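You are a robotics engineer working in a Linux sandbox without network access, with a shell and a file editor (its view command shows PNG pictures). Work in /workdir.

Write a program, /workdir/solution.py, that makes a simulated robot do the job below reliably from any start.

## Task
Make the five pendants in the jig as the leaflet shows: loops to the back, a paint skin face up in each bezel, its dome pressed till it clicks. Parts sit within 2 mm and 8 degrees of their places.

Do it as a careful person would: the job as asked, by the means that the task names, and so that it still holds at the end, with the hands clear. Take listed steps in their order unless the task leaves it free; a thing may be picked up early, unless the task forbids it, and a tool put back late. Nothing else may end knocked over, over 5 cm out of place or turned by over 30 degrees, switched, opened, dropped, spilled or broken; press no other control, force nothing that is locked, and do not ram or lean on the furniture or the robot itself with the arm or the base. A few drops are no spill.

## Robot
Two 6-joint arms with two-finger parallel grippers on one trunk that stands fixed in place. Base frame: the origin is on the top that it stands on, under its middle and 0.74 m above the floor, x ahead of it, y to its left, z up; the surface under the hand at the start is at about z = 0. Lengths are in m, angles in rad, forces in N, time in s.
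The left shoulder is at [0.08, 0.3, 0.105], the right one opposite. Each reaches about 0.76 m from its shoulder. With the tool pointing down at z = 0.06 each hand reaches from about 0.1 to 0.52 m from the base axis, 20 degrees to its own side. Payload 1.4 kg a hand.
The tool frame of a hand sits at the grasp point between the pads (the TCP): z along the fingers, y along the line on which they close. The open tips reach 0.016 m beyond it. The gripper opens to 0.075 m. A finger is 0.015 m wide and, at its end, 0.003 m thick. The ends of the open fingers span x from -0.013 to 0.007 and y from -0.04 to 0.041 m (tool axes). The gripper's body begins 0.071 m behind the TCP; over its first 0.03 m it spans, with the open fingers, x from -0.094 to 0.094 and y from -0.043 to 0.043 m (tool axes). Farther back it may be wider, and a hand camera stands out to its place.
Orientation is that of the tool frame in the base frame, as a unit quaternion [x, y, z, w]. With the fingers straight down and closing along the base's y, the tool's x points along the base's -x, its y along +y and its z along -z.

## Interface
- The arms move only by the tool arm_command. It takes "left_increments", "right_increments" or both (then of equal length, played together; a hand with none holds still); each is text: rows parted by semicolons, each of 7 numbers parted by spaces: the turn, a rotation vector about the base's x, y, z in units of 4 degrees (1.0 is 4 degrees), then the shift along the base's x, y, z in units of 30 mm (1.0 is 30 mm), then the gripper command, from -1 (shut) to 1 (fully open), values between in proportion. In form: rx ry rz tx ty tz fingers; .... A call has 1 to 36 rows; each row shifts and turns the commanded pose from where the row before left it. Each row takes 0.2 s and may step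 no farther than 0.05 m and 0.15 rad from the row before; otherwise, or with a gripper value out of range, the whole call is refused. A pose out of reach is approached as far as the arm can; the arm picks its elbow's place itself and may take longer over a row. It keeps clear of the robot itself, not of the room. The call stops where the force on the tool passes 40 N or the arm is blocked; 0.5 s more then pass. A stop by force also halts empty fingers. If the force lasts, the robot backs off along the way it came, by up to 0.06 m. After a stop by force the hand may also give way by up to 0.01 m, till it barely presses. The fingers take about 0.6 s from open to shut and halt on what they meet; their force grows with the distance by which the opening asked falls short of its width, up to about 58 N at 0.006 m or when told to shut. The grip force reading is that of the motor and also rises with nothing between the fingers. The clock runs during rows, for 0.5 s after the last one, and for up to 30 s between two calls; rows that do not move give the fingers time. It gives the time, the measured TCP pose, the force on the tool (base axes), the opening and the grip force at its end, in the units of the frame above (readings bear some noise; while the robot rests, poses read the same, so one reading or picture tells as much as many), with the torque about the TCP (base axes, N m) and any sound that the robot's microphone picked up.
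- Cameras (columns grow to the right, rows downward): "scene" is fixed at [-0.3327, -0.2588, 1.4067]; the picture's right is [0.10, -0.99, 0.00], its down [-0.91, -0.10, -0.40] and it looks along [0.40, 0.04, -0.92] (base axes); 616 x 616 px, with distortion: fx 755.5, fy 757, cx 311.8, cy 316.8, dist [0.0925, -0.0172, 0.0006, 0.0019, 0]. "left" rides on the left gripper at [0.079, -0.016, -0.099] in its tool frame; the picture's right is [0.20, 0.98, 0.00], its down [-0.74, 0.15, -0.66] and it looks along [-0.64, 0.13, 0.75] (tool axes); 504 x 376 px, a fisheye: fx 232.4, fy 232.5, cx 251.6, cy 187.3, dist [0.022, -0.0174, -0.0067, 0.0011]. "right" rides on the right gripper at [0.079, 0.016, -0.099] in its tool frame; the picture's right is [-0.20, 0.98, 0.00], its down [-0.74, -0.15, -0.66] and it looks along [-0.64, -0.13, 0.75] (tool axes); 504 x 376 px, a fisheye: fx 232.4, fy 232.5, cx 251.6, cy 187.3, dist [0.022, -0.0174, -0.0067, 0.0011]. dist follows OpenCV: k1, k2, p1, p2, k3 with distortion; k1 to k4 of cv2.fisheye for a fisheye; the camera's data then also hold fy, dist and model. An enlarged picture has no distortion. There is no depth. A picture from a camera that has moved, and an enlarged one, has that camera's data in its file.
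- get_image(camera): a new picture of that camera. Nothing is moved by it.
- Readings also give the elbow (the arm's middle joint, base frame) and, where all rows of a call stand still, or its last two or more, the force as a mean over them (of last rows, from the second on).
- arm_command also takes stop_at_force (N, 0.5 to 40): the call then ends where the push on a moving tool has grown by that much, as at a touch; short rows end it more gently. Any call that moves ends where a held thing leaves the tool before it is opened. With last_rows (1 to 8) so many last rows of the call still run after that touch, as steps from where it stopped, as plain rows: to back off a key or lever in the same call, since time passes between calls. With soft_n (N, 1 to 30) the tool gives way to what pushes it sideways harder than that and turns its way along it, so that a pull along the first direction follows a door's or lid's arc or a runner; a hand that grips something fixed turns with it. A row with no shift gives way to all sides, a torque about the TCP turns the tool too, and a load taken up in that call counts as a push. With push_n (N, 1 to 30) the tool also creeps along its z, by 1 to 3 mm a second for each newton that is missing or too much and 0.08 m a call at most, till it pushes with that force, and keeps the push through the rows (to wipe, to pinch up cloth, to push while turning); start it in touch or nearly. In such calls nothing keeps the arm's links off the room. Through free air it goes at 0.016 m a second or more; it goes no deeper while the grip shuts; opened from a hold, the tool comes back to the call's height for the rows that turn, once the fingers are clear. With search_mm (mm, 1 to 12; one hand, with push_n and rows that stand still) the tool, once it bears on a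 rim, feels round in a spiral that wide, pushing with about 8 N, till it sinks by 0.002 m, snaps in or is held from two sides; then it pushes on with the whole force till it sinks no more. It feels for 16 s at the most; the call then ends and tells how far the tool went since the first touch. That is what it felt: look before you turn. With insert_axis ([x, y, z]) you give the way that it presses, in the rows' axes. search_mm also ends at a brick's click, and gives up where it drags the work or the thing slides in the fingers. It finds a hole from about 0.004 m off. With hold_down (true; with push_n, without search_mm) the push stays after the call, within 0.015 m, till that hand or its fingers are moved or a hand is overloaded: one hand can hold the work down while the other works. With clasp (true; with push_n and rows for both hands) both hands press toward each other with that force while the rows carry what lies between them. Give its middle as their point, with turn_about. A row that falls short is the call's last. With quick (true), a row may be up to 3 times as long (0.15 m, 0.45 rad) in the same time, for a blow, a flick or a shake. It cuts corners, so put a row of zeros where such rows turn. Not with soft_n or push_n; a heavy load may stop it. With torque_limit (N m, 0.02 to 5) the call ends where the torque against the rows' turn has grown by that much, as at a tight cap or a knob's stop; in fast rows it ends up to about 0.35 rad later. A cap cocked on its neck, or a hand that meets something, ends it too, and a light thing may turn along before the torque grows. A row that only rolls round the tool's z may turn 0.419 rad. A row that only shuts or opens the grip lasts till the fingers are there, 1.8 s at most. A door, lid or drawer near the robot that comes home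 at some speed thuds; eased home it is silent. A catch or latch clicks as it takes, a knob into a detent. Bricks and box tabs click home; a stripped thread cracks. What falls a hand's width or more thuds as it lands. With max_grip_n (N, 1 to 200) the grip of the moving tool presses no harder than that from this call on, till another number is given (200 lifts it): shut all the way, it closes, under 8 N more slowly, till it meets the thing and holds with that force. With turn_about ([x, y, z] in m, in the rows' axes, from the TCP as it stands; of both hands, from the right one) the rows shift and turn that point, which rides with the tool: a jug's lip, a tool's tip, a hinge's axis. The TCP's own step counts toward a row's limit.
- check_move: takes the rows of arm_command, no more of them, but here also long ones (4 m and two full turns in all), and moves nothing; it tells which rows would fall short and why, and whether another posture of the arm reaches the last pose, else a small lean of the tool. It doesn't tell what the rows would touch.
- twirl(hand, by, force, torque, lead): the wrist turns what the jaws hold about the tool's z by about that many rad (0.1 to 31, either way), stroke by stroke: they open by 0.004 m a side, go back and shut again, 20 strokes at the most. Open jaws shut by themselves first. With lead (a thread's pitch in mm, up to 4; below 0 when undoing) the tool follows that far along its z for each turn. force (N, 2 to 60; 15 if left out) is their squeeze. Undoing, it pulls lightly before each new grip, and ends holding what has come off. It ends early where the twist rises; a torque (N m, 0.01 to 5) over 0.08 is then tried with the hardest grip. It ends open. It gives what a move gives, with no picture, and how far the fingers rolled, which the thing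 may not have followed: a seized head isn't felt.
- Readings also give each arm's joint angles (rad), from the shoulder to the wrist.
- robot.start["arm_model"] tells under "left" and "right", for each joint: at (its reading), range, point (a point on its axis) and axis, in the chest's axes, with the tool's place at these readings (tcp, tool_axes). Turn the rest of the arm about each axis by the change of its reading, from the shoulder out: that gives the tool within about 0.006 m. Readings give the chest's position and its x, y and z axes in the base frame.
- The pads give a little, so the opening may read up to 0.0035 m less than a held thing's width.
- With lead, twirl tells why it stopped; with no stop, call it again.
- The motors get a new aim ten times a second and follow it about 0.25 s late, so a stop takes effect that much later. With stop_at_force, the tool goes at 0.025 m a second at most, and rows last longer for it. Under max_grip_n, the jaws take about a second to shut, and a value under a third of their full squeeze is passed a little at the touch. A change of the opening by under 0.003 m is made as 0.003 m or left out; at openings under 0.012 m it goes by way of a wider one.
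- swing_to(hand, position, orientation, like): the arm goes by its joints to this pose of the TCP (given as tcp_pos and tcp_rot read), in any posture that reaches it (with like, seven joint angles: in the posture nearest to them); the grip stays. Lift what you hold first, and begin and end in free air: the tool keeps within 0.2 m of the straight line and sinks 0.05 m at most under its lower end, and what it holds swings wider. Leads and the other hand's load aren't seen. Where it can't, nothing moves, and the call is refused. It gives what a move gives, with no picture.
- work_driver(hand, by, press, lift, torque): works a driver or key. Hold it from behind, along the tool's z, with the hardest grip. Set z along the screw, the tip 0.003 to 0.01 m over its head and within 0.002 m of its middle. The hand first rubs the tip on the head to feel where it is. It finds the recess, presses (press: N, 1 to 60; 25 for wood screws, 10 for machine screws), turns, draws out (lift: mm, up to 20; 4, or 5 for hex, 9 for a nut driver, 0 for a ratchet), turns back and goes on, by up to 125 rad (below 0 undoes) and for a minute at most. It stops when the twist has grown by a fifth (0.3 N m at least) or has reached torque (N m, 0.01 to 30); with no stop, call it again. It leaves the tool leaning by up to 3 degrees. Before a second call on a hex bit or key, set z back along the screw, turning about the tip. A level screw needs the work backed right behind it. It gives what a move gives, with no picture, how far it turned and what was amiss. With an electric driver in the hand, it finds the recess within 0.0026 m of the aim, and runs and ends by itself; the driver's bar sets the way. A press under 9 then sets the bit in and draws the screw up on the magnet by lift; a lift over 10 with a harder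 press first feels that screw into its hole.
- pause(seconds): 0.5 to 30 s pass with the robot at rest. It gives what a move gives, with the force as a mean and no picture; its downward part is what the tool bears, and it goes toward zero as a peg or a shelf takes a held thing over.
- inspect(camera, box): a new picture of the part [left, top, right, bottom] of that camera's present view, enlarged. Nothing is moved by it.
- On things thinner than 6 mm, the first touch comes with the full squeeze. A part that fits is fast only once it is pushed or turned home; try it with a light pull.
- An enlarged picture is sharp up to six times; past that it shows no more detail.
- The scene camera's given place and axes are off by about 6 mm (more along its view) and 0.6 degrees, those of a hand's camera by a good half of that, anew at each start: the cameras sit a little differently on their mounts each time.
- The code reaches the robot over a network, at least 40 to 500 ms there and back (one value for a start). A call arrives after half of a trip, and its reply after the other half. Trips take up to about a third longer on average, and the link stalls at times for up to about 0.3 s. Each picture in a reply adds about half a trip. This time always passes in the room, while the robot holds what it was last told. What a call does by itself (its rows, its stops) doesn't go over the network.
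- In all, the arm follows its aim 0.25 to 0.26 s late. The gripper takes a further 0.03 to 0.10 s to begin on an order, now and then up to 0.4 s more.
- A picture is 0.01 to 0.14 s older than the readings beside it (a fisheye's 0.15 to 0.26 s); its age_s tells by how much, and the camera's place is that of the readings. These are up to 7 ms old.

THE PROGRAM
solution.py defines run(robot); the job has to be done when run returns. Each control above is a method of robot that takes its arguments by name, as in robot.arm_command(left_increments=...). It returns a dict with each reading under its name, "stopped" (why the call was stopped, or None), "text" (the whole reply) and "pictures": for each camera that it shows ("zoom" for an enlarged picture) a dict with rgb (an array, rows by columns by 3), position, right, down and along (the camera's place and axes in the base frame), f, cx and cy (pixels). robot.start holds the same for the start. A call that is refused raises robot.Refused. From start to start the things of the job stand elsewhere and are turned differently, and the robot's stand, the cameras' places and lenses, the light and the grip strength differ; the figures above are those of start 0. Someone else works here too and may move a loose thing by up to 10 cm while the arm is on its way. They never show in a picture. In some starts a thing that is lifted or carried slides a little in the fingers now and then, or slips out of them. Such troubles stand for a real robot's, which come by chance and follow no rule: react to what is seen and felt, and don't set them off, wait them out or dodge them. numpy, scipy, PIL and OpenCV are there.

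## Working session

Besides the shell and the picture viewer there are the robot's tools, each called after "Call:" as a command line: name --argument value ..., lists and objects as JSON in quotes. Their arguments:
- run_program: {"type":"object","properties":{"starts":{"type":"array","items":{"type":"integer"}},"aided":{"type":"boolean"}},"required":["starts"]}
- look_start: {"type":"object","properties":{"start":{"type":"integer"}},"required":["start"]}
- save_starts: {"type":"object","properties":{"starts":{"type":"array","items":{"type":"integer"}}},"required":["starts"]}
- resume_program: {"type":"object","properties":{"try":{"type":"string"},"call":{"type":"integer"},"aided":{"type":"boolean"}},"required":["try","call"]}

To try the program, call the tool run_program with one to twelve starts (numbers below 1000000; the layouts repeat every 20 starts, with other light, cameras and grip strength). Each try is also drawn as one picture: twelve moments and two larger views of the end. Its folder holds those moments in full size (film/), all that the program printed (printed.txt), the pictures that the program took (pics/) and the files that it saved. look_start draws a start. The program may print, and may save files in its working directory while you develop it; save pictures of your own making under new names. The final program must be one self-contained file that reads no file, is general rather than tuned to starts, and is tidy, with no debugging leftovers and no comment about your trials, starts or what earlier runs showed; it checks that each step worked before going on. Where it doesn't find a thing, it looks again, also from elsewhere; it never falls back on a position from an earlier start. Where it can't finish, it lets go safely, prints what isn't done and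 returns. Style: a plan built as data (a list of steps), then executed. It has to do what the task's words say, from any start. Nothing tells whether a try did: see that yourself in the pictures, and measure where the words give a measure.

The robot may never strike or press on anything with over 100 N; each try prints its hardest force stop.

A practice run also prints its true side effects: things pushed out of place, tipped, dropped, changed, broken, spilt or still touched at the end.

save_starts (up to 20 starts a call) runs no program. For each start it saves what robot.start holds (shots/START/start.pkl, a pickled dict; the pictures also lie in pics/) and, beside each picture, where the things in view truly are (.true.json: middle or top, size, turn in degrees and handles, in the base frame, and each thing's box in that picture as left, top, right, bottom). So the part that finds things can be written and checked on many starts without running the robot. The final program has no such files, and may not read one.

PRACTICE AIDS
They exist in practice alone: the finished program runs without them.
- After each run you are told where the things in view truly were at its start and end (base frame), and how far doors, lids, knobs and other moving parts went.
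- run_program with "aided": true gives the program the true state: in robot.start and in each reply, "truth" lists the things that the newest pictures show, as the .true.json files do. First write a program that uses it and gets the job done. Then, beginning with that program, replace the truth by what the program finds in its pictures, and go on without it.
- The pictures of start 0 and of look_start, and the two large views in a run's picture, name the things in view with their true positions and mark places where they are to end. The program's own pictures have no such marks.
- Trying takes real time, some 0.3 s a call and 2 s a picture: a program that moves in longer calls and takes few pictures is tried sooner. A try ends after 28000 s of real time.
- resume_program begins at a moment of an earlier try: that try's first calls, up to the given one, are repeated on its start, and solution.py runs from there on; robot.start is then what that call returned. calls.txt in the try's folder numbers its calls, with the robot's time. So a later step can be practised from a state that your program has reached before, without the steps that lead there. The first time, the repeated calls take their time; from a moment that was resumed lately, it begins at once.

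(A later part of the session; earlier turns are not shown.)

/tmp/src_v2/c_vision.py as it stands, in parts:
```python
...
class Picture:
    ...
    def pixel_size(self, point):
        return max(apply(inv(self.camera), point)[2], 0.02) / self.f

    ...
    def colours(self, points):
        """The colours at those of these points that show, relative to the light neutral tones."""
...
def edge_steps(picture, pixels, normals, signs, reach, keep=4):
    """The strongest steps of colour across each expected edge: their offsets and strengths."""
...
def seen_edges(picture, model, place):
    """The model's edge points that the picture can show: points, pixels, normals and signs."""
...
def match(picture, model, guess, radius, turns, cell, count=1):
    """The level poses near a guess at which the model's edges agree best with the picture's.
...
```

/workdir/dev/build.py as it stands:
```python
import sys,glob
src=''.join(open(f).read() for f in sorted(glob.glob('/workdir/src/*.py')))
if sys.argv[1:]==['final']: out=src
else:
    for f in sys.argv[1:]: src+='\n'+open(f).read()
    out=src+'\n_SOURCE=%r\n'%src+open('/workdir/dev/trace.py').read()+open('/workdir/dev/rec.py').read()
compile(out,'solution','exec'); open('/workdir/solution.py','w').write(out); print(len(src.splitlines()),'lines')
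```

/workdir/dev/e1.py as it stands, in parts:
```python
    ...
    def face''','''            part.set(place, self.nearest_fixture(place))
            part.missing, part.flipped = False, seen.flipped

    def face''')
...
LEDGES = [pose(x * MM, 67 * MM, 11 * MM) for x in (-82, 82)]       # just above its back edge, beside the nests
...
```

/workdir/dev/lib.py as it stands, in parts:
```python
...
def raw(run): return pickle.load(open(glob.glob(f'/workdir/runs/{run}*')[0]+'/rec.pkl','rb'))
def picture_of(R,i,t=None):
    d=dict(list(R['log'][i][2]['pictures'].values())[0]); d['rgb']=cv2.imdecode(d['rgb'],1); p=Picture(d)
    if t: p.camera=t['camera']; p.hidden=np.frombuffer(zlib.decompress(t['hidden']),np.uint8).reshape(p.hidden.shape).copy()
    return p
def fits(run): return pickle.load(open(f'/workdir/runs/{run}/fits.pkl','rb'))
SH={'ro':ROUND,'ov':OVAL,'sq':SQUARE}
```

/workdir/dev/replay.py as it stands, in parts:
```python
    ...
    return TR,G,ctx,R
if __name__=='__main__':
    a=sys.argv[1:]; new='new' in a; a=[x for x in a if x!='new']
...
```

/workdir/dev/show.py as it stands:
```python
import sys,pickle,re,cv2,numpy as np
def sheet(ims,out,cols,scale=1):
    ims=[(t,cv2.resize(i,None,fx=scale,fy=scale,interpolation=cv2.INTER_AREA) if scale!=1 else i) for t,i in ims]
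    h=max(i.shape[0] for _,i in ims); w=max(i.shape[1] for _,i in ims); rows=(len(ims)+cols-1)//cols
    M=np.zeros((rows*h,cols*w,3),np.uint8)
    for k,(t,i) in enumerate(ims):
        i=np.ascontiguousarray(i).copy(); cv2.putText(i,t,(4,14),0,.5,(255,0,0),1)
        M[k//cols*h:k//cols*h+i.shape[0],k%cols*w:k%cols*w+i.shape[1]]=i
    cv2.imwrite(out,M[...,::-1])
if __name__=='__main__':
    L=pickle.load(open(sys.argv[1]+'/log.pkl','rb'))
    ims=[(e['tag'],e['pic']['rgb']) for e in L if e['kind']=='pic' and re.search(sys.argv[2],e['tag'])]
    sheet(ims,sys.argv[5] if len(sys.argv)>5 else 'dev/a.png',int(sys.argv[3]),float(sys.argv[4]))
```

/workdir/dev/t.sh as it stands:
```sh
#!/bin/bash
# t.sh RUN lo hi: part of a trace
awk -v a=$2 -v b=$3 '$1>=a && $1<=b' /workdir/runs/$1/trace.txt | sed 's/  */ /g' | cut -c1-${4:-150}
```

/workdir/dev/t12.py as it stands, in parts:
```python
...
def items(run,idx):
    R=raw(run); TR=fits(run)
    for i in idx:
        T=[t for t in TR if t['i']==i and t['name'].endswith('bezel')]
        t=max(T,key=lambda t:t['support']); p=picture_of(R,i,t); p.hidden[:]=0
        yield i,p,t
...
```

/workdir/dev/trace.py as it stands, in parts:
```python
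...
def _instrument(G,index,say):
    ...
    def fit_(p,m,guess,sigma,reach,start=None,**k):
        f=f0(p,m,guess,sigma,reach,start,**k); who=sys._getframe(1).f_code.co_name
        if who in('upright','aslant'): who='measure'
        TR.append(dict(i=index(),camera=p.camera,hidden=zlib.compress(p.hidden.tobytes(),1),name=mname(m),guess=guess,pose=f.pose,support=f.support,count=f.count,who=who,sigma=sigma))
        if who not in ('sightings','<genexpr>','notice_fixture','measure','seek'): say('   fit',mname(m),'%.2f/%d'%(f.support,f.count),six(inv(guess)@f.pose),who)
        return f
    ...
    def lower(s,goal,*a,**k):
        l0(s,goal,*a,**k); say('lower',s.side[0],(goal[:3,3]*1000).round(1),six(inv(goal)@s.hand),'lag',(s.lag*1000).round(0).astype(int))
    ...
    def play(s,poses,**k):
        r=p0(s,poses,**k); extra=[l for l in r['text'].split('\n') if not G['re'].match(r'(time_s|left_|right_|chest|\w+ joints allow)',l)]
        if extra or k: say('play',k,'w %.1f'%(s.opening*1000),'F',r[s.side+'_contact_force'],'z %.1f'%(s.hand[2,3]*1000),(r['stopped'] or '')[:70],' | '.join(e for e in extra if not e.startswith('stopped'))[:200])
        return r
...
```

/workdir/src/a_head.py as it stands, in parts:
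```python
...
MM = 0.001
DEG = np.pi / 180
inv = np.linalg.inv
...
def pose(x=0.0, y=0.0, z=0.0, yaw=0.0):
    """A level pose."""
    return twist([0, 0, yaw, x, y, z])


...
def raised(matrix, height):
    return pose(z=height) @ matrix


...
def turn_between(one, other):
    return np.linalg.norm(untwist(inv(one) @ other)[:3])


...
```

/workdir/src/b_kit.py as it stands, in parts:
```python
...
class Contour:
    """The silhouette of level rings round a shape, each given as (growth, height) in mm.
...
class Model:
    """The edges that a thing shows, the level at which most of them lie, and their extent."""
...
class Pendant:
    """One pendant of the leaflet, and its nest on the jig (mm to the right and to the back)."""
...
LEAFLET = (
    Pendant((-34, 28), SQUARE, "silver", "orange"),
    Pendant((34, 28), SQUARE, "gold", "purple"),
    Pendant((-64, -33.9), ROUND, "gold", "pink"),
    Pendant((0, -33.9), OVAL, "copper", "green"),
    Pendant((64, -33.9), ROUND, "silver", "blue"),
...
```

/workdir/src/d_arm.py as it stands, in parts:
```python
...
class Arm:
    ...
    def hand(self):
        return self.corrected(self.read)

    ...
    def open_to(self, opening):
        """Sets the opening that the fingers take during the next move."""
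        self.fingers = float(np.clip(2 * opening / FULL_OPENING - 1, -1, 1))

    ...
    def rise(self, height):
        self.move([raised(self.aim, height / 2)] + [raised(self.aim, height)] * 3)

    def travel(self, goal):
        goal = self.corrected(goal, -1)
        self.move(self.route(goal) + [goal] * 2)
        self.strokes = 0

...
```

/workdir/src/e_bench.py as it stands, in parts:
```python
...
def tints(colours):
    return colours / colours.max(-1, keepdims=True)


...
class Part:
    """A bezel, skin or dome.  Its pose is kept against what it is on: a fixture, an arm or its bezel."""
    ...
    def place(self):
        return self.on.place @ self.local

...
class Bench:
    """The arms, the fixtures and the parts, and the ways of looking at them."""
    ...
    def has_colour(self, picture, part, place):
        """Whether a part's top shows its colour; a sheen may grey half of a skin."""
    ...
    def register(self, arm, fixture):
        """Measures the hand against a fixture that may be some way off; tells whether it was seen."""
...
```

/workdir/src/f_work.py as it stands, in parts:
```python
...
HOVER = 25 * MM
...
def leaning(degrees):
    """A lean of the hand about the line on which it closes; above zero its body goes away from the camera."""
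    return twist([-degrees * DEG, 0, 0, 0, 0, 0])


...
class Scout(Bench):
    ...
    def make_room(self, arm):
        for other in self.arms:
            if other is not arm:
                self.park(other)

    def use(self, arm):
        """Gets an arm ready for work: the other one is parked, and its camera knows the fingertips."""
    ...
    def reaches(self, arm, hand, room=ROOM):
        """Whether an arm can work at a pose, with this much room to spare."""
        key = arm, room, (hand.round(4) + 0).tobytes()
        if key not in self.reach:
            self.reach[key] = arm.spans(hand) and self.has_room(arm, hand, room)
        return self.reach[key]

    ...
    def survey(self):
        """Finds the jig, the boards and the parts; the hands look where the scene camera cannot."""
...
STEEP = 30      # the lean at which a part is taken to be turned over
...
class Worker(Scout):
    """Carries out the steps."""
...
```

```bash
cd /workdir/dev; cat > flips.py <<'E'
"""flips.py RUN cols scale: per turn_over: in hand after the sweep, after release, next close view"""
from lib import *
import re
run=sys.argv[1]; R=raw(run); L=open(f'/workdir/runs/{run}/trace.txt').read().split('\n'); ims=[]
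insp=[i for i,(n,k,r) in enumerate(R['log']) if n=='inspect']
for n,l in enumerate(L):
    if '== set_aside' in l:
        i=int(l.split()[0]); a=[j for j in insp if j>i][:2]
        c=next((int(x.split()[0]) for x in L[n:] if 'locate' in x and ' sight ' in x),None)
        for j in a+[c]: ims.append((str(j),picture_of(R,j).rgb.astype(np.uint8)))
sheet(ims,'a.png',int(sys.argv[2]),float(sys.argv[3]))
E
OMP_NUM_THREADS=1 python3 flips.py 036_start58 9 0.36 && cp a.png b.png && OMP_NUM_THREADS=1 python3 flips.py 036_start40 9 0.36; grep -E "PRINT|turn_over|noticed|choose|locate.*sight" ../runs/036_start40/trace.txt | sed 's/  */ /g' | cut -c1-115 | awk '/turn_over/{k=5} k-->0' | sed 's/\[.*|.*\]//' | head -60
```

```text
121 == turn_over gold square bezel
140 PRINT FLIPPED gold square bezel
150 noticed gold square bezel^ [ 61. -617. 0.] 5 notice_parts
150 choose gold square bezel^ right turn 180 lean 0 spare 7.0 tips 4.5 cost 0.0 spin 0 POST
153 locate sq-bezel True 0.75/211 x54  sight tilt 12 z -0.2
204 == turn_over gold square bezel
225 noticed gold square bezel^ [ 286. -431. 0.] 60 notice_parts
225 choose gold square bezel^ right turn 180 lean 0 spare 7.0 tips 4.5 cost 0.0 spin 0 POST
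228 locate sq-bezel True 0.82/245 x2  sight tilt 1 z -0.4
228 locate sq-bezel^ True 0.68/190 x2  sight tilt 2 z -3.0
362 == turn_over pink round skin
381 PRINT FLIPPED pink round skin
383 noticed pink round skin^ [ 277. -426. 0.] -90 notice_parts
383 choose pink round skin^ right turn 0 lean 0 spare 7.0 tips 0.6 cost 0.0 spin 0 POST
387 locate ro-skin False 0.00/0 x54  sight tilt 0 z 0.0
427 == turn_over pink round skin
448 noticed pink round skin [ 278. -426. 0.] -90 notice_parts
449 choose pink round skin right turn 0 lean 0 spare 7.0 tips 0.6 cost 0.0 spin 0 seat
453 locate ro-skin True 0.98/106 x1  sight tilt 0 z 3.6
453 locate ro-skin^ False 0.00/0 x54  sight tilt 0 z 0.0
561 == turn_over blue round skin
581 PRINT FLIPPED blue round skin
583 noticed blue round skin^ [ 279. -426. 0.] -90 notice_parts
585 choose blue round skin^ right turn 0 lean 0 spare 7.0 tips 0.6 cost 0.0 spin 0 POST
589 locate ro-skin False 0.00/0 x54  sight tilt 0 z 0.0
627 == turn_over blue round skin
648 noticed blue round skin [ 279. -427. 0.] -90 notice_parts
649 choose blue round skin right turn 0 lean 0 spare 7.0 tips 0.6 cost 0.0 spin 0 seat
652 locate ro-skin True 0.99/106 x1  sight tilt 1 z -0.0
652 locate ro-skin^ False 0.00/0 x54  sight tilt 0 z 0.0
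689 == turn_over clear square dome
708 PRINT FLIPPED clear square dome
710 noticed clear square dome [ 286. -435. 0.] -129 notice_parts
710 choose clear square dome right turn 0 lean 0 spare 7.0 tips 4.0 cost 0.0 spin 0 seat
713 locate sq-dome True 0.97/100 x1  sight tilt 1 z 0.6
815 == turn_over clear oval dome
834 PRINT FLIPPED clear oval dome
836 noticed clear oval dome [ 79. -540. 0.] -172 notice_parts
837 choose clear oval dome right turn 0 lean 0 spare 7.0 tips 4.0 cost 0.0 spin 0 seat
840 locate ov-dome True 0.96/96 x1  sight tilt 2 z 4.1
887 == turn_over clear oval dome
908 noticed clear oval dome [ 74. -536. 0.] -82 notice_parts
909 choose clear oval dome right turn 0 lean 0 spare 7.0 tips 4.0 cost 0.0 spin 0 seat
912 locate ov-dome True 0.94/96 x2  sight tilt 2 z -1.0
912 locate ov-dome^ True 0.97/96 x2  sight tilt 3 z -4.8
959 == turn_over clear oval dome
980 noticed clear oval dome [ 75. -531. -0.] -86 notice_parts
981 choose clear oval dome right turn 0 lean 0 spare 7.0 tips 4.0 cost 0.0 spin 0 seat
984 locate ov-dome True 0.93/96 x2  sight tilt 2 z -0.9
984 locate ov-dome^ True 0.93/96 x2  sight tilt 3 z -4.6
```

View /workdir/dev/b.png

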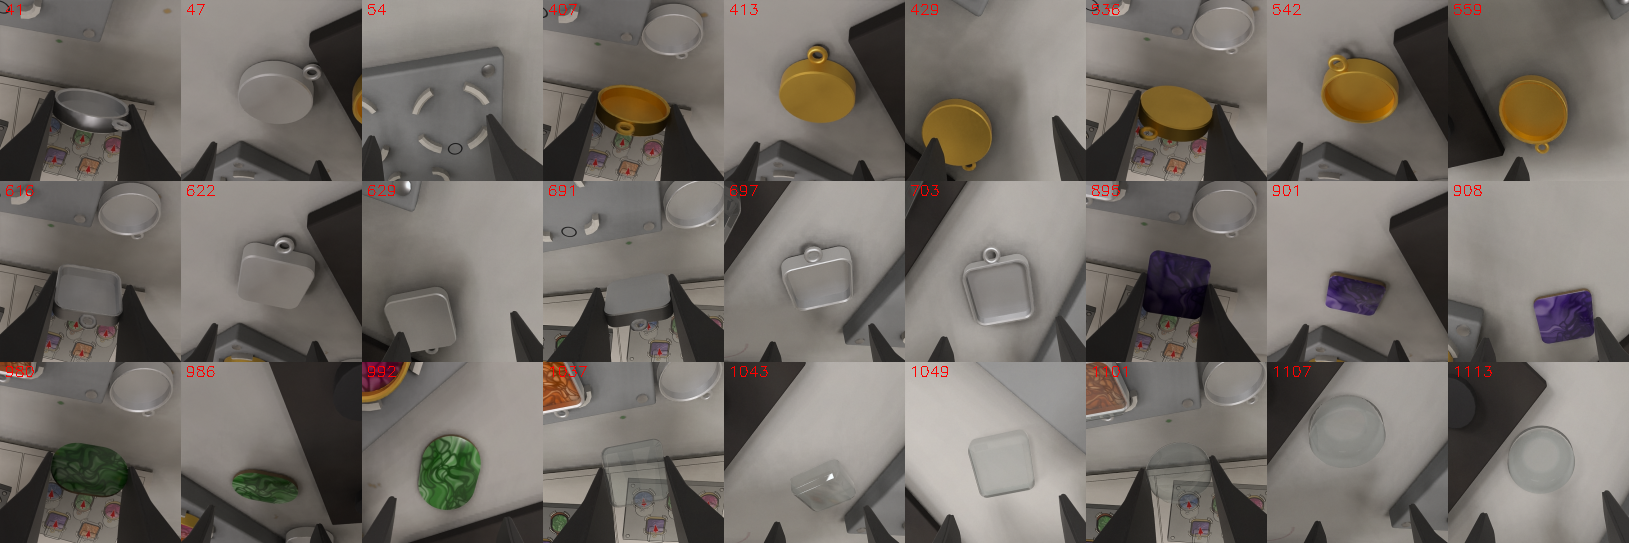

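View /workdir/dev/a.png

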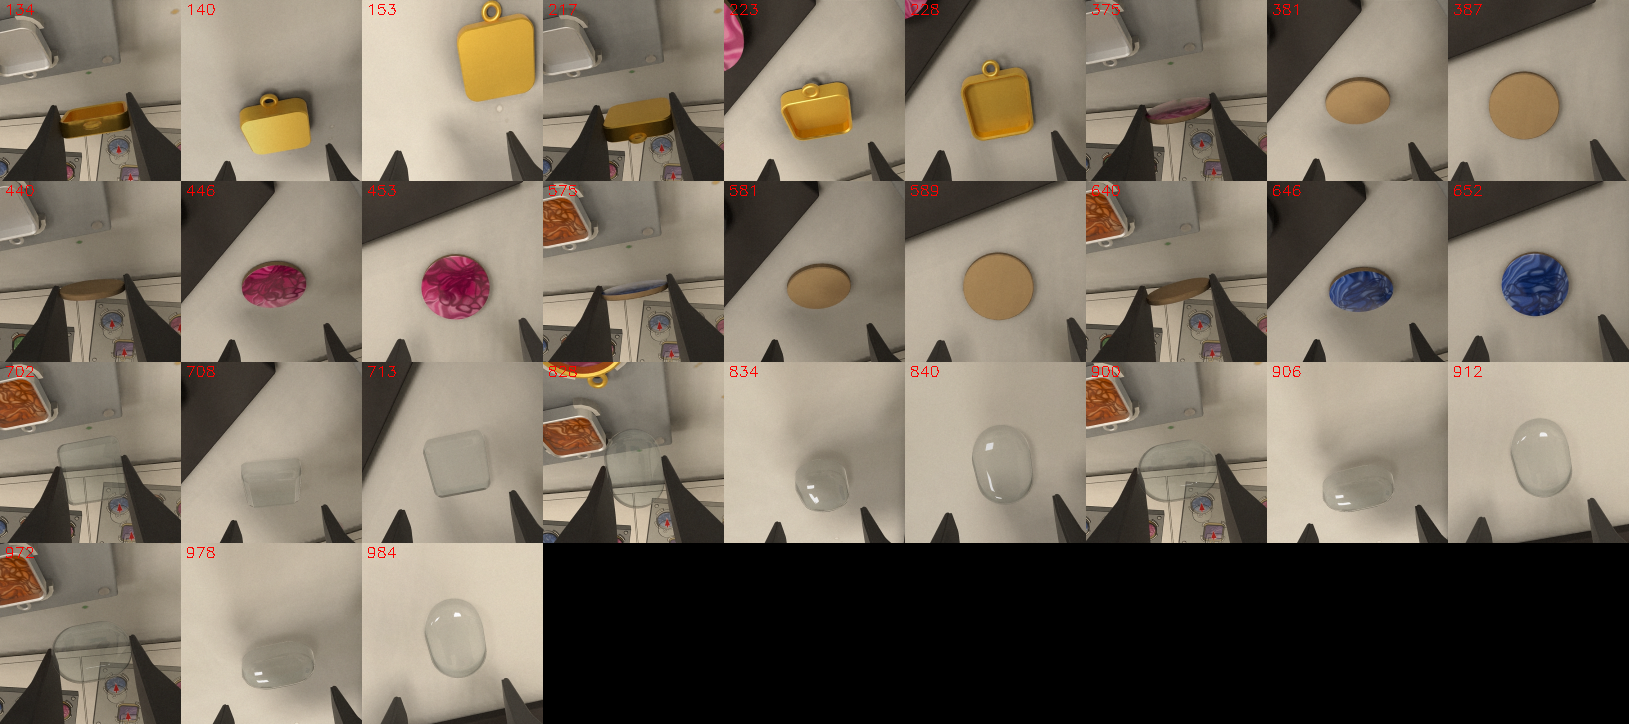

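```bash
cd /workdir/dev
cat > hol.py <<'E'
from lib import *
def lines(shape): return {'rim':Contour(shape,[(0.6,8.1)],step=2.4),'floor':Contour(shape,[(0.3,2)],facing=-1,step=2.4)}
def hollow(p,shape,T):
    out=[]
    for n,l in lines(shape).items():
        pts,px,nr,sg=seen_edges(p,Model(8,30,l),T)
        if len(px)<5: out+= [np.nan]; continue
        o,st=edge_steps(p,px,nr,sg,0.5*MM/p.pixel_size(T[:3,3])+1); out+=[(st[:,0]>1.5*p.faint).mean()]
    return out
def cases(run,lo,hi,every=1):
    R=raw(run); best={}
    for t in fits(run):
        if lo<=t['i']<=hi and 'bezel' in t['name'] and t['who'] in('measure','sightings') and t['support']>best.get(t['i'],{'support':.6})['support']: best[t['i']]=t
    return [(i,picture_of(R,i,t),t) for i,t in list(best.items())[::every]]
if __name__=='__main__':
  for lab,L in (('FLIP',[('036_start58',49,49),('036_start58',58,116),('036_start58',415,523),('036_start58',624,678),('036_start40',150,204),('026_start33',27,56)]),('UP',[('036_start58',544,600),('036_start58',699,812),('036_start40',225,260),('026_start31',10,180),('026_start22',10,180),('024_start17',10,200)])):
    for a in L:
        C=cases(*a); print(lab,a,' '.join('%d:%s'%(i,'/'.join('%.0f'%(100*v) for v in hollow(p,SH[t['name'][:2]],t['pose']))) for i,p,t in C[::1+len(C)//14]))
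E
OMP_NUM_THREADS=1 python3 hol.py
```

```text
FLIP ('036_start58', 49, 49) 49:0/16
FLIP ('036_start58', 58, 116) 58:nan/nan 64:27/10 69:32/24 75:35/24 91:42/31 99:0/0 103:0/0 107:0/0 111:0/0 116:11/11
FLIP ('036_start58', 415, 523) 415:5/20 435:45/32 456:32/11 468:38/12 472:25/7 491:2/16 495:0/0 499:0/0 503:0/0 507:0/0 511:0/0 518:0/0 523:5/7
FLIP ('036_start58', 624, 678) 624:4/7 629:12/12 642:2/7 647:55/32 651:27/5 653:25/5 671:30/0 673:0/0 675:0/0 678:15/14
FLIP ('036_start40', 150, 204) 150:60/28 156:5/2 161:32/2 183:0/0 187:0/0 191:0/0 195:0/0 199:0/0 204:2/0
FLIP ('026_start33', 27, 56) 27:55/41 32:32/10 34:32/4 39:37/14 42:31/21 45:44/17 47:39/17 50:36/14
UP ('036_start58', 544, 600) 544:100/93 559:100/100 564:100/100 567:100/100 569:100/96 571:100/100 573:100/96 576:100/100 589:100/100 595:96/100 598:96/82 600:95/79
UP ('036_start58', 699, 812) 699:95/84 709:100/68 721:100/68 735:100/84 740:100/90 745:96/94 767:95/78 771:98/76 785:91/100 795:100/100 800:100/98
UP ('036_start40', 225, 260) 225:96/89 228:98/93 230:98/83 232:91/83 234:95/90 236:98/90 239:84/76
UP ('026_start31', 10, 180) 17:91/52 24:100/72 44:100/100 60:100/100 70:96/66 81:76/90 91:88/80 99:82/80 123:83/82 130:85/85
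UP ('026_start22', 10, 180) 18:100/100 26:100/100 47:98/90 63:100/86 73:88/76 87:96/100 95:100/100 111:100/100 120:100/100 136:100/100
UP ('024_start17', 10, 200) 25:100/100 33:100/100 53:93/94 60:95/68 77:96/74 84:100/95 105:100/100 131:100/97 139:96/85 161:100/97 169:95/91
```

```bash
cd /workdir/dev; cat > tan.py <<'E'
from lib import *
B=Bench.__new__(Bench)
for run,L in (('036_start40',[387,391,589,593]),('033_start18',[54,126,191]),('033_start0',[46,114]),('032_start7',[])):
    R=raw(run)
    for i in L:
        T=[t for t in fits(run) if t['i'] in (i,i+1) and 'skin' in t['name']]
        if not T: continue
        t=max(T,key=lambda t:t['support']); p=picture_of(R,t['i'],t); part=Part('skin','orange',Pendant((0,0),SH[t['name'][:2]],'',''))
        c=p.colours(B.face(part,t['pose'])); d=c[np.argsort(tints(c).min(1))[:int(.4*len(c))]]
        print(run,i,tints(np.median(c,0)).round(2),tints(np.median(d,0)).round(2),np.median(c).round(2),B.has_colour(p,part,t['pose']),B.has_colour(p,replace(part,flipped=True),t['pose']))
# upright orange skins
import re
for run in sorted(glob.glob('/workdir/runs/02[346]_*'))[:12]:
    run=os.path.basename(run); L=open(f'/workdir/runs/{run}/trace.txt').read().split('\n'); R=raw(run); TR=fits(run)
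    n=next((n for n,l in enumerate(L) if '== approach orange' in l),None)
    if n is None: continue
    i=next(int(x.split()[0]) for x in L[n:] if 'locate' in x); t=max((t for t in TR if t['i']==i and 'skin' in t['name']),key=lambda t:t['support']); p=picture_of(R,i,t); part=Part('skin','orange',LEAFLET[0])
    c=p.colours(B.face(part,t['pose'])); d=c[np.argsort(tints(c).min(1))[:int(.4*len(c))]]
    print(run,i,tints(np.median(c,0)).round(2),tints(np.median(d,0)).round(2),B.has_colour(p,part,t['pose']),B.has_colour(p,replace(part,flipped=True),t['pose']))
E
OMP_NUM_THREADS=1 python3 tan.py; ./t.sh 036_start58 232 392 120 | grep -E "look_over|locate|noticed|PRINT" | sed 's/\[[^]]*|[^]]*\]//' | grep -A3 -E "look_over \[ ?3[0-9][0-9]\. +-?[0-9][0-9]?\.\]" | head -40; OMP_NUM_THREADS=1 python3 v.py 036_start58 143,192,196 3 0.9 raw
```

```text
036_start40 387 [1.   0.85 0.62] [1.   0.84 0.62] 0.74 False True
036_start40 391 [1.   0.83 0.61] [1.   0.82 0.6 ] 0.65 False True
036_start40 589 [1.   0.85 0.62] [1.   0.84 0.61] 0.71 False True
036_start40 593 [1.   0.82 0.61] [1.   0.82 0.6 ] 0.63 False True
033_start18 54 [1.   0.85 0.63] [1.   0.85 0.63] 0.76 False True
033_start18 126 [1.   0.84 0.62] [1.   0.84 0.62] 0.75 False True
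033_start18 191 [1.   0.85 0.63] [1.   0.85 0.63] 0.76 False True
033_start0 46 [1.   0.83 0.62] [1.   0.83 0.61] 0.7 False True
033_start0 114 [1.   0.83 0.62] [1.   0.83 0.61] 0.7 False True
023_start1 201 [1.   0.55 0.24] [1.   0.49 0.14] True False
023_start16 207 [1.   0.56 0.25] [1.   0.51 0.16] True False
023_start17 286 [1.   0.58 0.31] [1.   0.51 0.21] True False
023_start19 201 [1.   0.56 0.26] [1.   0.5  0.14] True False
024_start17 268 [1.   0.57 0.33] [1.   0.51 0.16] True False
024_start4 191 [1.   0.55 0.27] [1.   0.51 0.16] True False
024_start7 186 [1.   0.56 0.26] [1.   0.51 0.16] True False
024_start9 268 [1.   0.55 0.26] [1.   0.51 0.18] True False
026_start22 165 [1.   0.59 0.31] [1.   0.5  0.19] True False
026_start23 265 [1.   0.55 0.27] [1.   0.49 0.17] True False
026_start31 170 [1.   0.54 0.27] [1.   0.5  0.15] True False
026_start32 213 [1.   0.55 0.26] [1.   0.5  0.18] True False
247 == look_over [318. 43.]
251 locate ro-bezel False 0.39/233 x41  notice_stray tilt 2 z 19.8
251 locate ro-bezel^ True 0.71/194 x41  notice_stray tilt 21 z 17.3
251 noticed silver round bezel^ [335. 39. 17.] 78 notice_stray
--
255 == look_over [318. 93.]
258 locate ro-bezel False 0.37/230 x41  notice_stray tilt 2 z 3.1
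258 locate ro-bezel^ False 0.28/177 x41  notice_stray tilt 3 z 5.4
258 == look_over [318. -7.]
261 locate ro-bezel False 0.46/235 x41  notice_stray tilt 3 z 20.6
261 locate ro-bezel^ True 0.72/196 x41  notice_stray tilt 30 z 14.5
261 noticed silver round bezel^ [331. 38. 15.] 180 notice_stray
--
308 == look_over [300. -17.]
311 locate ro-bezel False 0.36/173 x41  notice_stray tilt 2 z 22.0
311 locate ro-bezel^ True 0.65/195 x41  notice_stray tilt 12 z 18.2
311 noticed silver round bezel^ [347. 64. 18.] 117 notice_stray
```

View /workdir/dev/a.png

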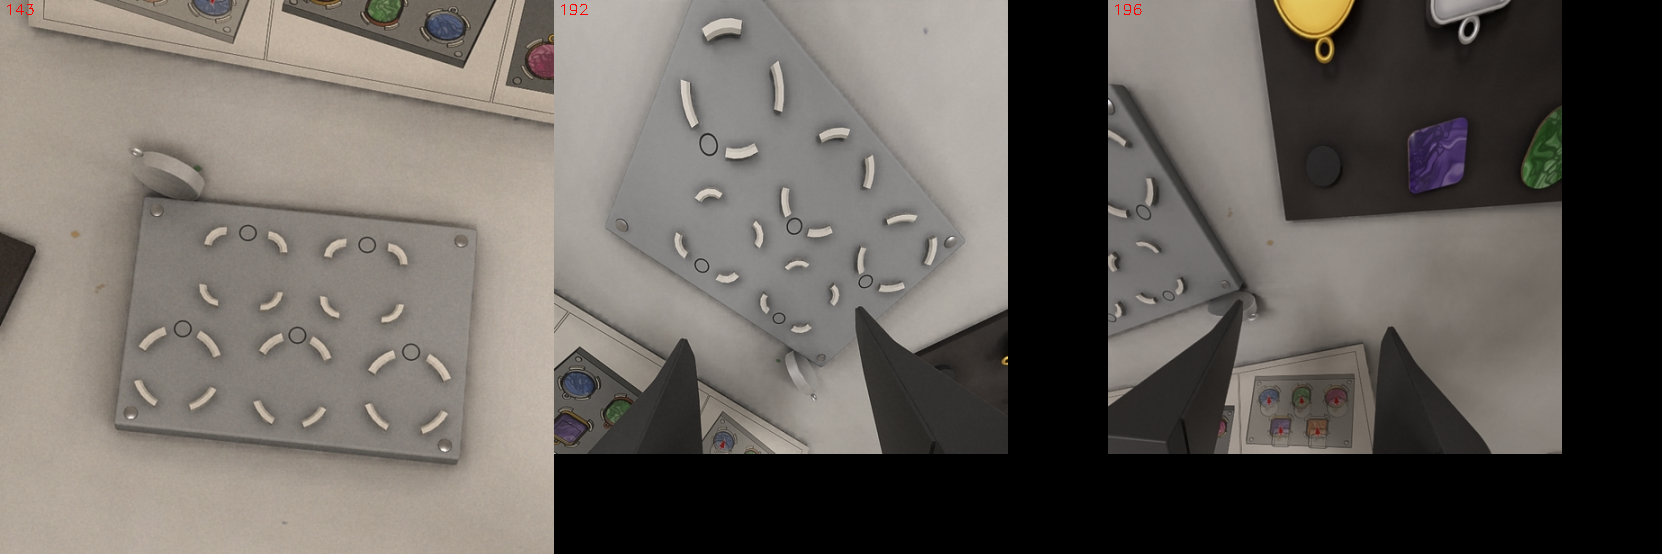

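```bash
cd /workdir; cat > dev/x12.py <<'E'

def run(robot):
    w=Worker(robot); w.survey()
    for arm in w.arms:
        for ledge in LEDGES:
            def behind(d,up=0,lean=-STEEP): return raised(w.jig.place@ledge,up)@pose(y=d)@leaning(lean)
            if not w.reaches(arm,behind(0)): continue
            w.use(arm); arm.open_to(38*MM); out=[]
            arm.lower(behind(-25*MM,HOVER,-6)); w.register(arm,w.jig)
            arm.travel(behind(30*MM,35*MM))
            for up in (10,0):
                arm.lower(behind(30*MM,up*MM)); a=inv(w.jig.place)@arm.hand; ok=w.register(arm,w.jig); b=inv(w.jig.place)@arm.hand
                out.append('%s %s t%.1f'%(ok,((b-a)[:3,3]*1000).round(0),turn_between(a,b)/DEG))
            arm.travel(behind(-20*MM,6*MM)); arm.lower(behind(-20*MM,3*MM))
            arm.play([raised(arm.aim,-2*MM*k) for k in range(1,16)],stop_at_force=6)
            print(arm.side[0],round(ledge[0,3]*1000),*out,'touch %.1f'%(arm.hand[2,3]*1000-18.75),bool(arm.halted)); arm.rise(40*MM)
    w.make_room(None)
E
python3 dev/build.py dev/x12.py
```

```text
1881 lines
```

Call:
run_program --starts '[58,43]'

```text
start 58: the program ran to its end; ended at 66 s after 30 calls; force stops 0; side effects: none; picture: runs/037_start58/film.png
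truly, at the start (base frame, m): round bezel middle [0.208, 0.183, 0.02], turned -99.0 degrees; round paint skin middle [0.309, -0.263, 0.016], turned -123.0 degrees; oval bezel middle [0.268, 0.383, 0.02], turned -113.0 degrees; oval paint skin middle [0.315, 0.296, 0.016], turned -112.0 degrees; round bezel middle [0.279, 0.161, 0.02], turned -103.0 degrees; round paint skin middle [0.335, 0.363, 0.016], turned -107.0 degrees; square bezel middle [0.228, 0.25, 0.02], turned -100.0 degrees; square paint skin middle [0.282, -0.328, 0.016], turned -108.0 degrees; square bezel middle [0.248, 0.315, 0.02], turned -119.0 degrees; square paint skin middle [0.295, 0.229, 0.016], turned -97.0 degrees; round glass dome middle [0.214, -0.299, 0.021], turned -121.0 degrees; oval glass dome middle [0.255, -0.392, 0.021], turned -117.0 degrees; round glass dome middle [0.16, -0.429, 0.021], turned -113.0 degrees; square glass dome middle [0.241, -0.235, 0.021], turned -109.0 degrees; square glass dome middle [0.187, -0.364, 0.021], turned -105.0 degrees; bezel board middle [0.27, 0.273, 0.008], turned -107.0 degrees
truly, at the end (base frame, m): round paint skin middle [0.309, -0.263, 0.016], turned -123.0 degrees; oval bezel middle [0.268, 0.383, 0.02], turned -113.0 degrees; oval paint skin middle [0.315, 0.296, 0.016], turned -112.0 degrees; round bezel middle [0.279, 0.161, 0.02], turned -103.0 degrees; round paint skin middle [0.335, 0.363, 0.016], turned -107.0 degrees; square bezel middle [0.228, 0.25, 0.02], turned -100.0 degrees; square paint skin middle [0.282, -0.328, 0.016], turned -108.0 degrees; square bezel middle [0.248, 0.315, 0.02], turned -119.0 degrees; square paint skin middle [0.295, 0.229, 0.016], turned -97.0 degrees; round glass dome middle [0.214,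 -0.299, 0.021], turned -121.0 degrees; oval glass dome middle [0.255, -0.392, 0.021], turned -117.0 degrees; round glass dome middle [0.16, -0.429, 0.021], turned -113.0 degrees; square glass dome middle [0.241, -0.235, 0.021], turned -109.0 degrees; square glass dome middle [0.187, -0.364, 0.021], turned -105.0 degrees; dome board middle [0.235, -0.346, 0.008], turned -113.0 degrees; leaflet middle [0.51, -0.07, 0.133], turned -95.0 degrees
l -82 True [-0.  0.  1.] t1.2 True [-0.  0.  0.] t0.0 touch 2.7 True
Traceback (most recent call last):
  File "solution.py", line 1974, in run
    try: _run(rec)
         ~~~~^^^^^
  File "solution.py", line 1873, in run
    arm.lower(behind(-25*MM,HOVER,-6)); w.register(arm,w.jig)
    ~~~~~~~~~^^^^^^^^^^^^^^^^^^^^^^^^^
  File "solution.py", line 1909, in lower
    l0(s,goal,*a,**k); say('lower',s.side[0],(goal[:3,3]*1000).round(1),six(inv(goal)@s.hand),'lag',(s.lag*1000).round(0).astype(int))
    ~~^^^^^^^^^^^^^^^
  File "solution.py", line 726, in lower
    self.move(lead + run_up + [raised(end, height * MM) for height in (18, 12, 8, 5, 3, 1.5, 0, 0, 0)])
    ~~~~~~~~~^^^^^^^^^^^^^^^^^^^^^^^^^^^^^^^^^^^^^^^^^^^^^^^^^^^^^^^^^^^^^^^^^^^^^^^^^^^^^^^^^^^^^^^^^^
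  File "solution.py", line 690, in move
    raise Trouble(f"the {self.side} arm was halted: {self.halted}")
<run_path>.Trouble: the left arm was halted: out of reach

start 43: the program ran to its end; ended at 62 s after 30 calls; force stops 1, the hardest at 40 N; side effects: none; picture: runs/037_start43/film.png
truly, at the start (base frame, m): round bezel middle [0.185, 0.155, 0.02], turned -85.0 degrees; round paint skin middle [0.274, -0.234, 0.016], turned -103.0 degrees; oval bezel middle [0.194, 0.364, 0.02], turned -99.0 degrees; oval paint skin middle [0.261, 0.291, 0.016], turned -98.0 degrees; round bezel middle [0.259, 0.152, 0.02], turned -89.0 degrees; round paint skin middle [0.264, 0.361, 0.016], turned -93.0 degrees; square bezel middle [0.188, 0.225, 0.02], turned -86.0 degrees; square paint skin middle [0.271, -0.304, 0.016], turned -88.0 degrees; square bezel middle [0.191, 0.294, 0.02], turned -105.0 degrees; square paint skin middle [0.258, 0.222, 0.016], turned -83.0 degrees; round glass dome middle [0.197, -0.301, 0.021], turned -101.0 degrees; oval glass dome middle [0.267, -0.374, 0.021], turned -97.0 degrees; round glass dome middle [0.19, -0.44, 0.021], turned -93.0 degrees; square glass dome middle [0.2, -0.231, 0.021], turned -89.0 degrees; square glass dome middle [0.194, -0.37, 0.021], turned -85.0 degrees; dome board middle [0.232, -0.337, 0.008], turned -93.0 degrees
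truly, at the end (base frame, m): round bezel middle [0.185, 0.155, 0.02], turned -85.0 degrees; round paint skin middle [0.274, -0.234, 0.016], turned -103.0 degrees; oval bezel middle [0.194, 0.364, 0.02], turned -99.0 degrees; oval paint skin middle [0.261, 0.291, 0.016], turned -98.0 degrees; round bezel middle [0.259, 0.152, 0.02], turned -89.0 degrees; round paint skin middle [0.264, 0.361, 0.016], turned -93.0 degrees; square paint skin middle [0.271, -0.304, 0.016], turned -88.0 degrees; square bezel middle [0.191, 0.294, 0.02], turned -105.0 degrees; square paint skin middle [0.258, 0.222, 0.016], turned -83.0 degrees; round glass dome middle [0.197, -0.301, 0.021], turned -101.0 degrees; oval glass dome middle [0.267, -0.374, 0.021], turned -97.0 degrees; round glass dome middle [0.19, -0.44, 0.021], turned -93.0 degrees; square glass dome middle [0.2, -0.231, 0.021], turned -89.0 degrees; square glass dome middle [0.194, -0.37, 0.021], turned -85.0 degrees; dome board middle [0.232, -0.337, 0.008], turned -93.0 degrees; leaflet middle [0.521, -0.07, 0.133], turned -83.0 degrees
l -82 True [-1. -1.  0.] t0.2 True [1. 0. 0.] t0.5 touch 2.1 True
ile "solution.py", line 1873, in run
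    arm.lower(behind(-25*MM,HOVER,-6)); w.register(arm,w.jig)
    ~~~~~~~~~^^^^^^^^^^^^^^^^^^^^^^^^^
  File "solution.py", line 1909, in lower
    l0(s,goal,*a,**k); say('lower',s.side[0],(goal[:3,3]*1000).round(1),six(inv(goal)@s.hand),'lag',(s.lag*1000).round(0).astype(int))
    ~~^^^^^^^^^^^^^^^
  File "solution.py", line 726, in lower
    self.move(lead + run_up + [raised(end, height * MM) for height in (18, 12, 8, 5, 3, 1.5, 0, 0, 0)])
    ~~~~~~~~~^^^^^^^^^^^^^^^^^^^^^^^^^^^^^^^^^^^^^^^^^^^^^^^^^^^^^^^^^^^^^^^^^^^^^^^^^^^^^^^^^^^^^^^^^^
  File "solution.py", line 690, in move
    raise Trouble(f"the {self.side} arm was halted: {self.halted}")
<run_path>.Trouble: the left arm was halted: stopped in row 18 (left hand): the force on the tool passed its limit at 40 N (the readings are from after the stop); the commanded pose is now the measured one
```

```bash
cd /workdir/dev; ./t.sh 037_start43 22 40 200 | head -12; OMP_NUM_THREADS=1 python3 - <<'E'
from lib import *
R=raw('037_start43')
for n,k,r in R['log'][-3:]:
    print(n,{a:r[a] for a in r if a.endswith(('tcp_pos','force','angles','elbow'))} if isinstance(r,dict) else r)
    print([l for l in r['text'].split('\n') if not re.match(r'(time_s|left_|right_|chest)',l)])
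E
```

```text
22 fit JIG_AND_PLATE 0.95/238 x1 [ -0.4 0.2 0.2 | -0.29 0.14 0.29] register
24 lower l [310.9 47.9 30. ] [ -0.2 -0.3 0.1 | 0.04 -0.52 -0.12] lag [-1 13 3 -3 14 -4]
25 play {'stop_at_force': 6} w 38.0 F [0.3, 1.3, 1.0] z 20.8 stopped in row 7 (left hand): the force on the tool changed by as much 
25 PRINT l -82 True [-1. -1. 0.] t0.2 True [1. 0. 0.] t0.5 touch 2.1 True
29 play {} w 38.0 F [1.2, -1.8, 2.7] z 22.1 stopped in row 18 (left hand): the force on the tool passed its limit stops so far: 1, the hardest at 40 N
29 Error Traceback (most recent call last):
check_move {}
['every row is in reach']
arm_command {'left_tcp_pos': [0.3397, -0.1492, 0.0866], 'left_contact_force': [-2.8, 3.9, -1.0], 'left_grasp_force': 0.1, 'left_joint angles': [0.974, 1.031, 0.0, 0.431, 1.389, 1.662, 0.962], 'left_elbow': [0.1978, 0.096, 0.2411], 'right_tcp_pos': [0.2807, -0.3009, 0.1362], 'right_contact_force': [0.6, -0.2, 0.0], 'right_grasp_force': 0.1, 'right_joint angles': [-0.021, -0.005, 0.0, 1.792, 1.381, 1.555, 0.028], 'right_elbow': [0.079, -0.3, 0.369]}
["left joints allow a turn about the tool's z of: [0.0, -1.047]"]
arm_command {'left_tcp_pos': [0.3245, -0.1423, 0.039], 'left_contact_force': [1.2, -1.8, 2.7], 'left_grasp_force': 0.1, 'left_joint angles': [0.984, 1.112, 0.0, 0.457, 1.417, 1.642, 0.972], 'left_elbow': [0.2019, 0.086, 0.222], 'right_tcp_pos': [0.2807, -0.3013, 0.1362], 'right_contact_force': [0.6, -0.2, -1.4], 'right_grasp_force': 0.1, 'right_joint angles': [-0.023, -0.005, 0.0, 1.792, 1.381, 1.555, 0.028], 'right_elbow': [0.079, -0.3, 0.369]}
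["left joints allow a turn about the tool's z of: [0.0, -1.047]", 'stops so far: 1, the hardest at 40 N', 'stopped in row 18 (left hand): the force on the tool passed its limit at 40 N (the readings are from after the stop); the commanded pose is now the measured one']
```

View /workdir/runs/037_start43/film.png

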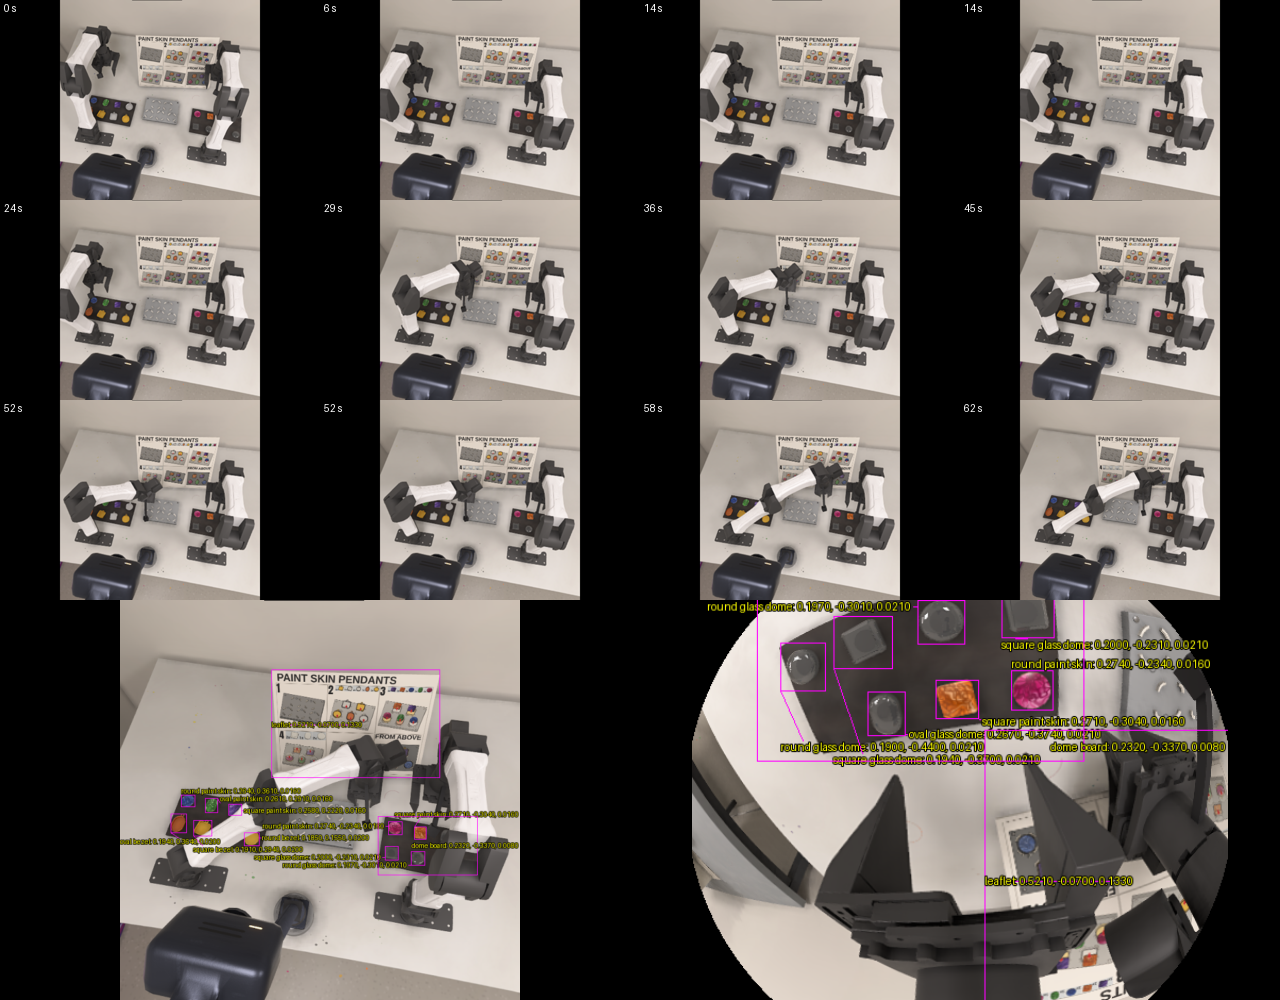

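```bash
cd /workdir/dev; ./t.sh 036_start58 1140 1256 140 | grep -v -E "within|lower|fit JIG|check" | cut -c1-120 | awk '!/look_at_nest/ || NR%3==0' | head -60; OMP_NUM_THREADS=1 python3 - <<'E'
from lib import *
R=raw('036_start58'); print([i for i,(n,k,r) in enumerate(R['log']) if n=='inspect' and (1130<i<1256 or 1420<i<1426)])
E
```

```text
1143 play {'stop_at_force': 28} w 0.0 F [0.4, 0.0, -0.4] z 33.2 stopped in row 18 (right hand): the force on the tool ch
1144 PRINT To press the clear round dome: the clear round dome did not click.
1145 == visit clear round dome
1148 == is_seated right clear round dome 
1149 locate ro-dome False 0.00/0 x28 [ 0.0 0.0 -0.0 | 0.00 0.00 0.00] is_seated tilt 0 z 20.9
1149 -> False [ 0.1 -0.0 -0.0 | 0.00 -0.00 0.00]
1149 == tuck clear round dome 
1155 fit ro-bezel 0.80/233 [ -0.2 -0.0 0.0 | 0.00 -0.04 -0.08] look_at_nest
1161 fit ro-bezel 0.82/233 [ -0.2 0.0 0.0 | 0.01 0.01 -0.09] look_at_nest
1162 play {'max_grip_n': 15} w 40.2 F [-0.1, 0.1, -0.3] z 25.1 
1163 play {'max_grip_n': 15} w 52.3 F [-0.2, 0.1, -0.3] z 25.1 
1164 == is_seated right clear round dome 
1165 locate ro-dome False 0.00/0 x28 [ 0.0 0.0 -0.0 | 0.00 0.00 0.00] is_seated tilt 0 z 20.9
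1165 -> False [ 0.2 -0.0 -0.5 | -0.68 0.19 0.00]
1165 == tuck clear round dome 
1172 fit ro-bezel 0.84/229 [ -0.0 -0.0 -0.3 | 0.01 -0.05 -0.02] look_at_nest
1175 play {'max_grip_n': 15} w 40.2 F [-0.1, 0.8, 1.0] z 24.0 
1176 play {'max_grip_n': 15} w 52.3 F [-0.2, 0.0, 0.5] z 24.0 
1177 == is_seated right clear round dome 
1178 -> True [ -0.0 0.0 0.0 | 0.00 -0.00 -0.00]
1179 play {'max_grip_n': 15} w 0.0 F [0.5, 1.4, -0.6] z 42.8 
1185 fit ro-bezel 0.91/142 [ -0.0 0.0 0.0 | 0.02 -0.02 -0.10] look_at_nest
1186 play {'stop_at_force': 36} w 0.0 F [-0.1, -0.7, 0.9] z 32.6 stopped in row 23 (right hand): the force on the tool c
1187 PRINT To press the clear round dome: the clear round dome did not click.
1188 == visit clear round dome
1191 == is_seated right clear round dome 
1192 locate ro-dome False 0.00/0 x28 [ 0.0 0.0 -0.0 | 0.00 0.00 0.00] is_seated tilt 0 z 20.9
1192 -> False [ 0.2 0.0 -0.0 | -0.00 -0.00 0.00]
1192 == tuck clear round dome 
1197 fit ro-bezel 0.87/232 [ -0.2 -0.0 0.5 | -0.19 -0.09 -0.09] look_at_nest
1203 fit ro-bezel 0.87/233 [ -0.2 -0.0 0.0 | -0.03 -0.01 -0.08] look_at_nest
1204 play {'max_grip_n': 15} w 39.8 F [-0.4, 1.0, 0.4] z 24.6 
1205 play {'max_grip_n': 15} w 51.9 F [-0.5, -0.5, 1.1] z 24.3 
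1206 == is_seated right clear round dome 
1207 -> True [ -0.0 0.0 -0.0 | -0.00 0.00 0.00]
1207 == tuck clear round dome 
1216 fit ro-bezel 0.73/230 [ -0.1 -0.1 -0.4 | -0.01 -0.01 -0.08] look_at_nest
1219 play {'max_grip_n': 15} w 39.8 F [-0.8, -0.5, 0.2] z 25.0 
1220 play {'max_grip_n': 15} w 51.5 F [-0.5, 0.7, -0.1] z 24.8 
1222 play {'max_grip_n': 15} w 0.0 F [-0.1, -0.7, -0.1] z 43.1 
1228 fit ro-bezel 0.83/143 [ -0.0 0.0 -0.0 | -0.01 -0.05 -0.07] look_at_nest
1231 play {'stop_at_force': 36} w 0.0 F [0.5, 0.3, 0.9] z 33.0 stopped in row 23 (right hand): the force on the tool cha
1232 PRINT To press the clear round dome: the clear round dome did not click.
1233 == visit gold round bezel
1236 == is_seated right gold round bezel 
1237 locate ro-bezel True 0.89/229 x2 [ -0.0 -0.0 -11.2 | 0.59 -0.34 -0.27] is_seated tilt 0 z 15.7
1237 -> False [ -0.0 -0.0 -15.9 | 0.30 -0.51 -0.27]
1237 choose gold round bezel right turn 0 lean 0 spare 7.0 tips 5.9 cost 0.0 spin 0 seat
1237 == approach gold round bezel
1241 locate ro-bezel True 0.89/228 x1 [ 0.4 -0.3 0.8 | -0.23 0.74 -0.82] sight tilt 1 z 14.9
1241 == pick gold round bezel 
1243 locate ro-bezel True 0.86/229 x1 [ 0.1 0.1 -0.1 | -0.18 0.02 0.01] sight tilt 1 z 14.9
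1245 locate ro-bezel True 0.83/230 x1 [ 0.1 -0.0 0.1 | -0.24 -0.44 -0.50] sight tilt 1 z 14.4
1247 locate ro-bezel True 0.82/230 x2 [ 0.0 0.0 -0.0 | 0.04 0.09 0.25] sight tilt 1 z 14.7
1249 locate ro-bezel True 0.81/231 x2 [ -0.6 0.0 0.1 | -0.03 0.77 -0.71] sight tilt 0 z 14.0
1250 play {'max_grip_n': 15} w 49.1 F [-2.1, -2.3, -0.5] z 18.6 
1251 play {'max_grip_n': 15} w 61.2 F [-1.1, -0.3, 0.3] z 18.4 
1252 PRINT To seat the gold round bezel: the fingers meet something wider than the gold round bezel.
1253 == visit gold round bezel
1256 == is_seated right gold round bezel 
[1132, 1134, 1137, 1140, 1142, 1148, 1149, 1151, 1153, 1155, 1157, 1159, 1161, 1165, 1168, 1170, 1172, 1174, 1178, 1182, 1183, 1185, 1191, 1192, 1195, 1197, 1199, 1201, 1203, 1207, 1210, 1212, 1214, 1216, 1218, 1225, 1226, 1228, 1230, 1236, 1237, 1240, 1241, 1243, 1245, 1247, 1249, 1424, 1425]
```

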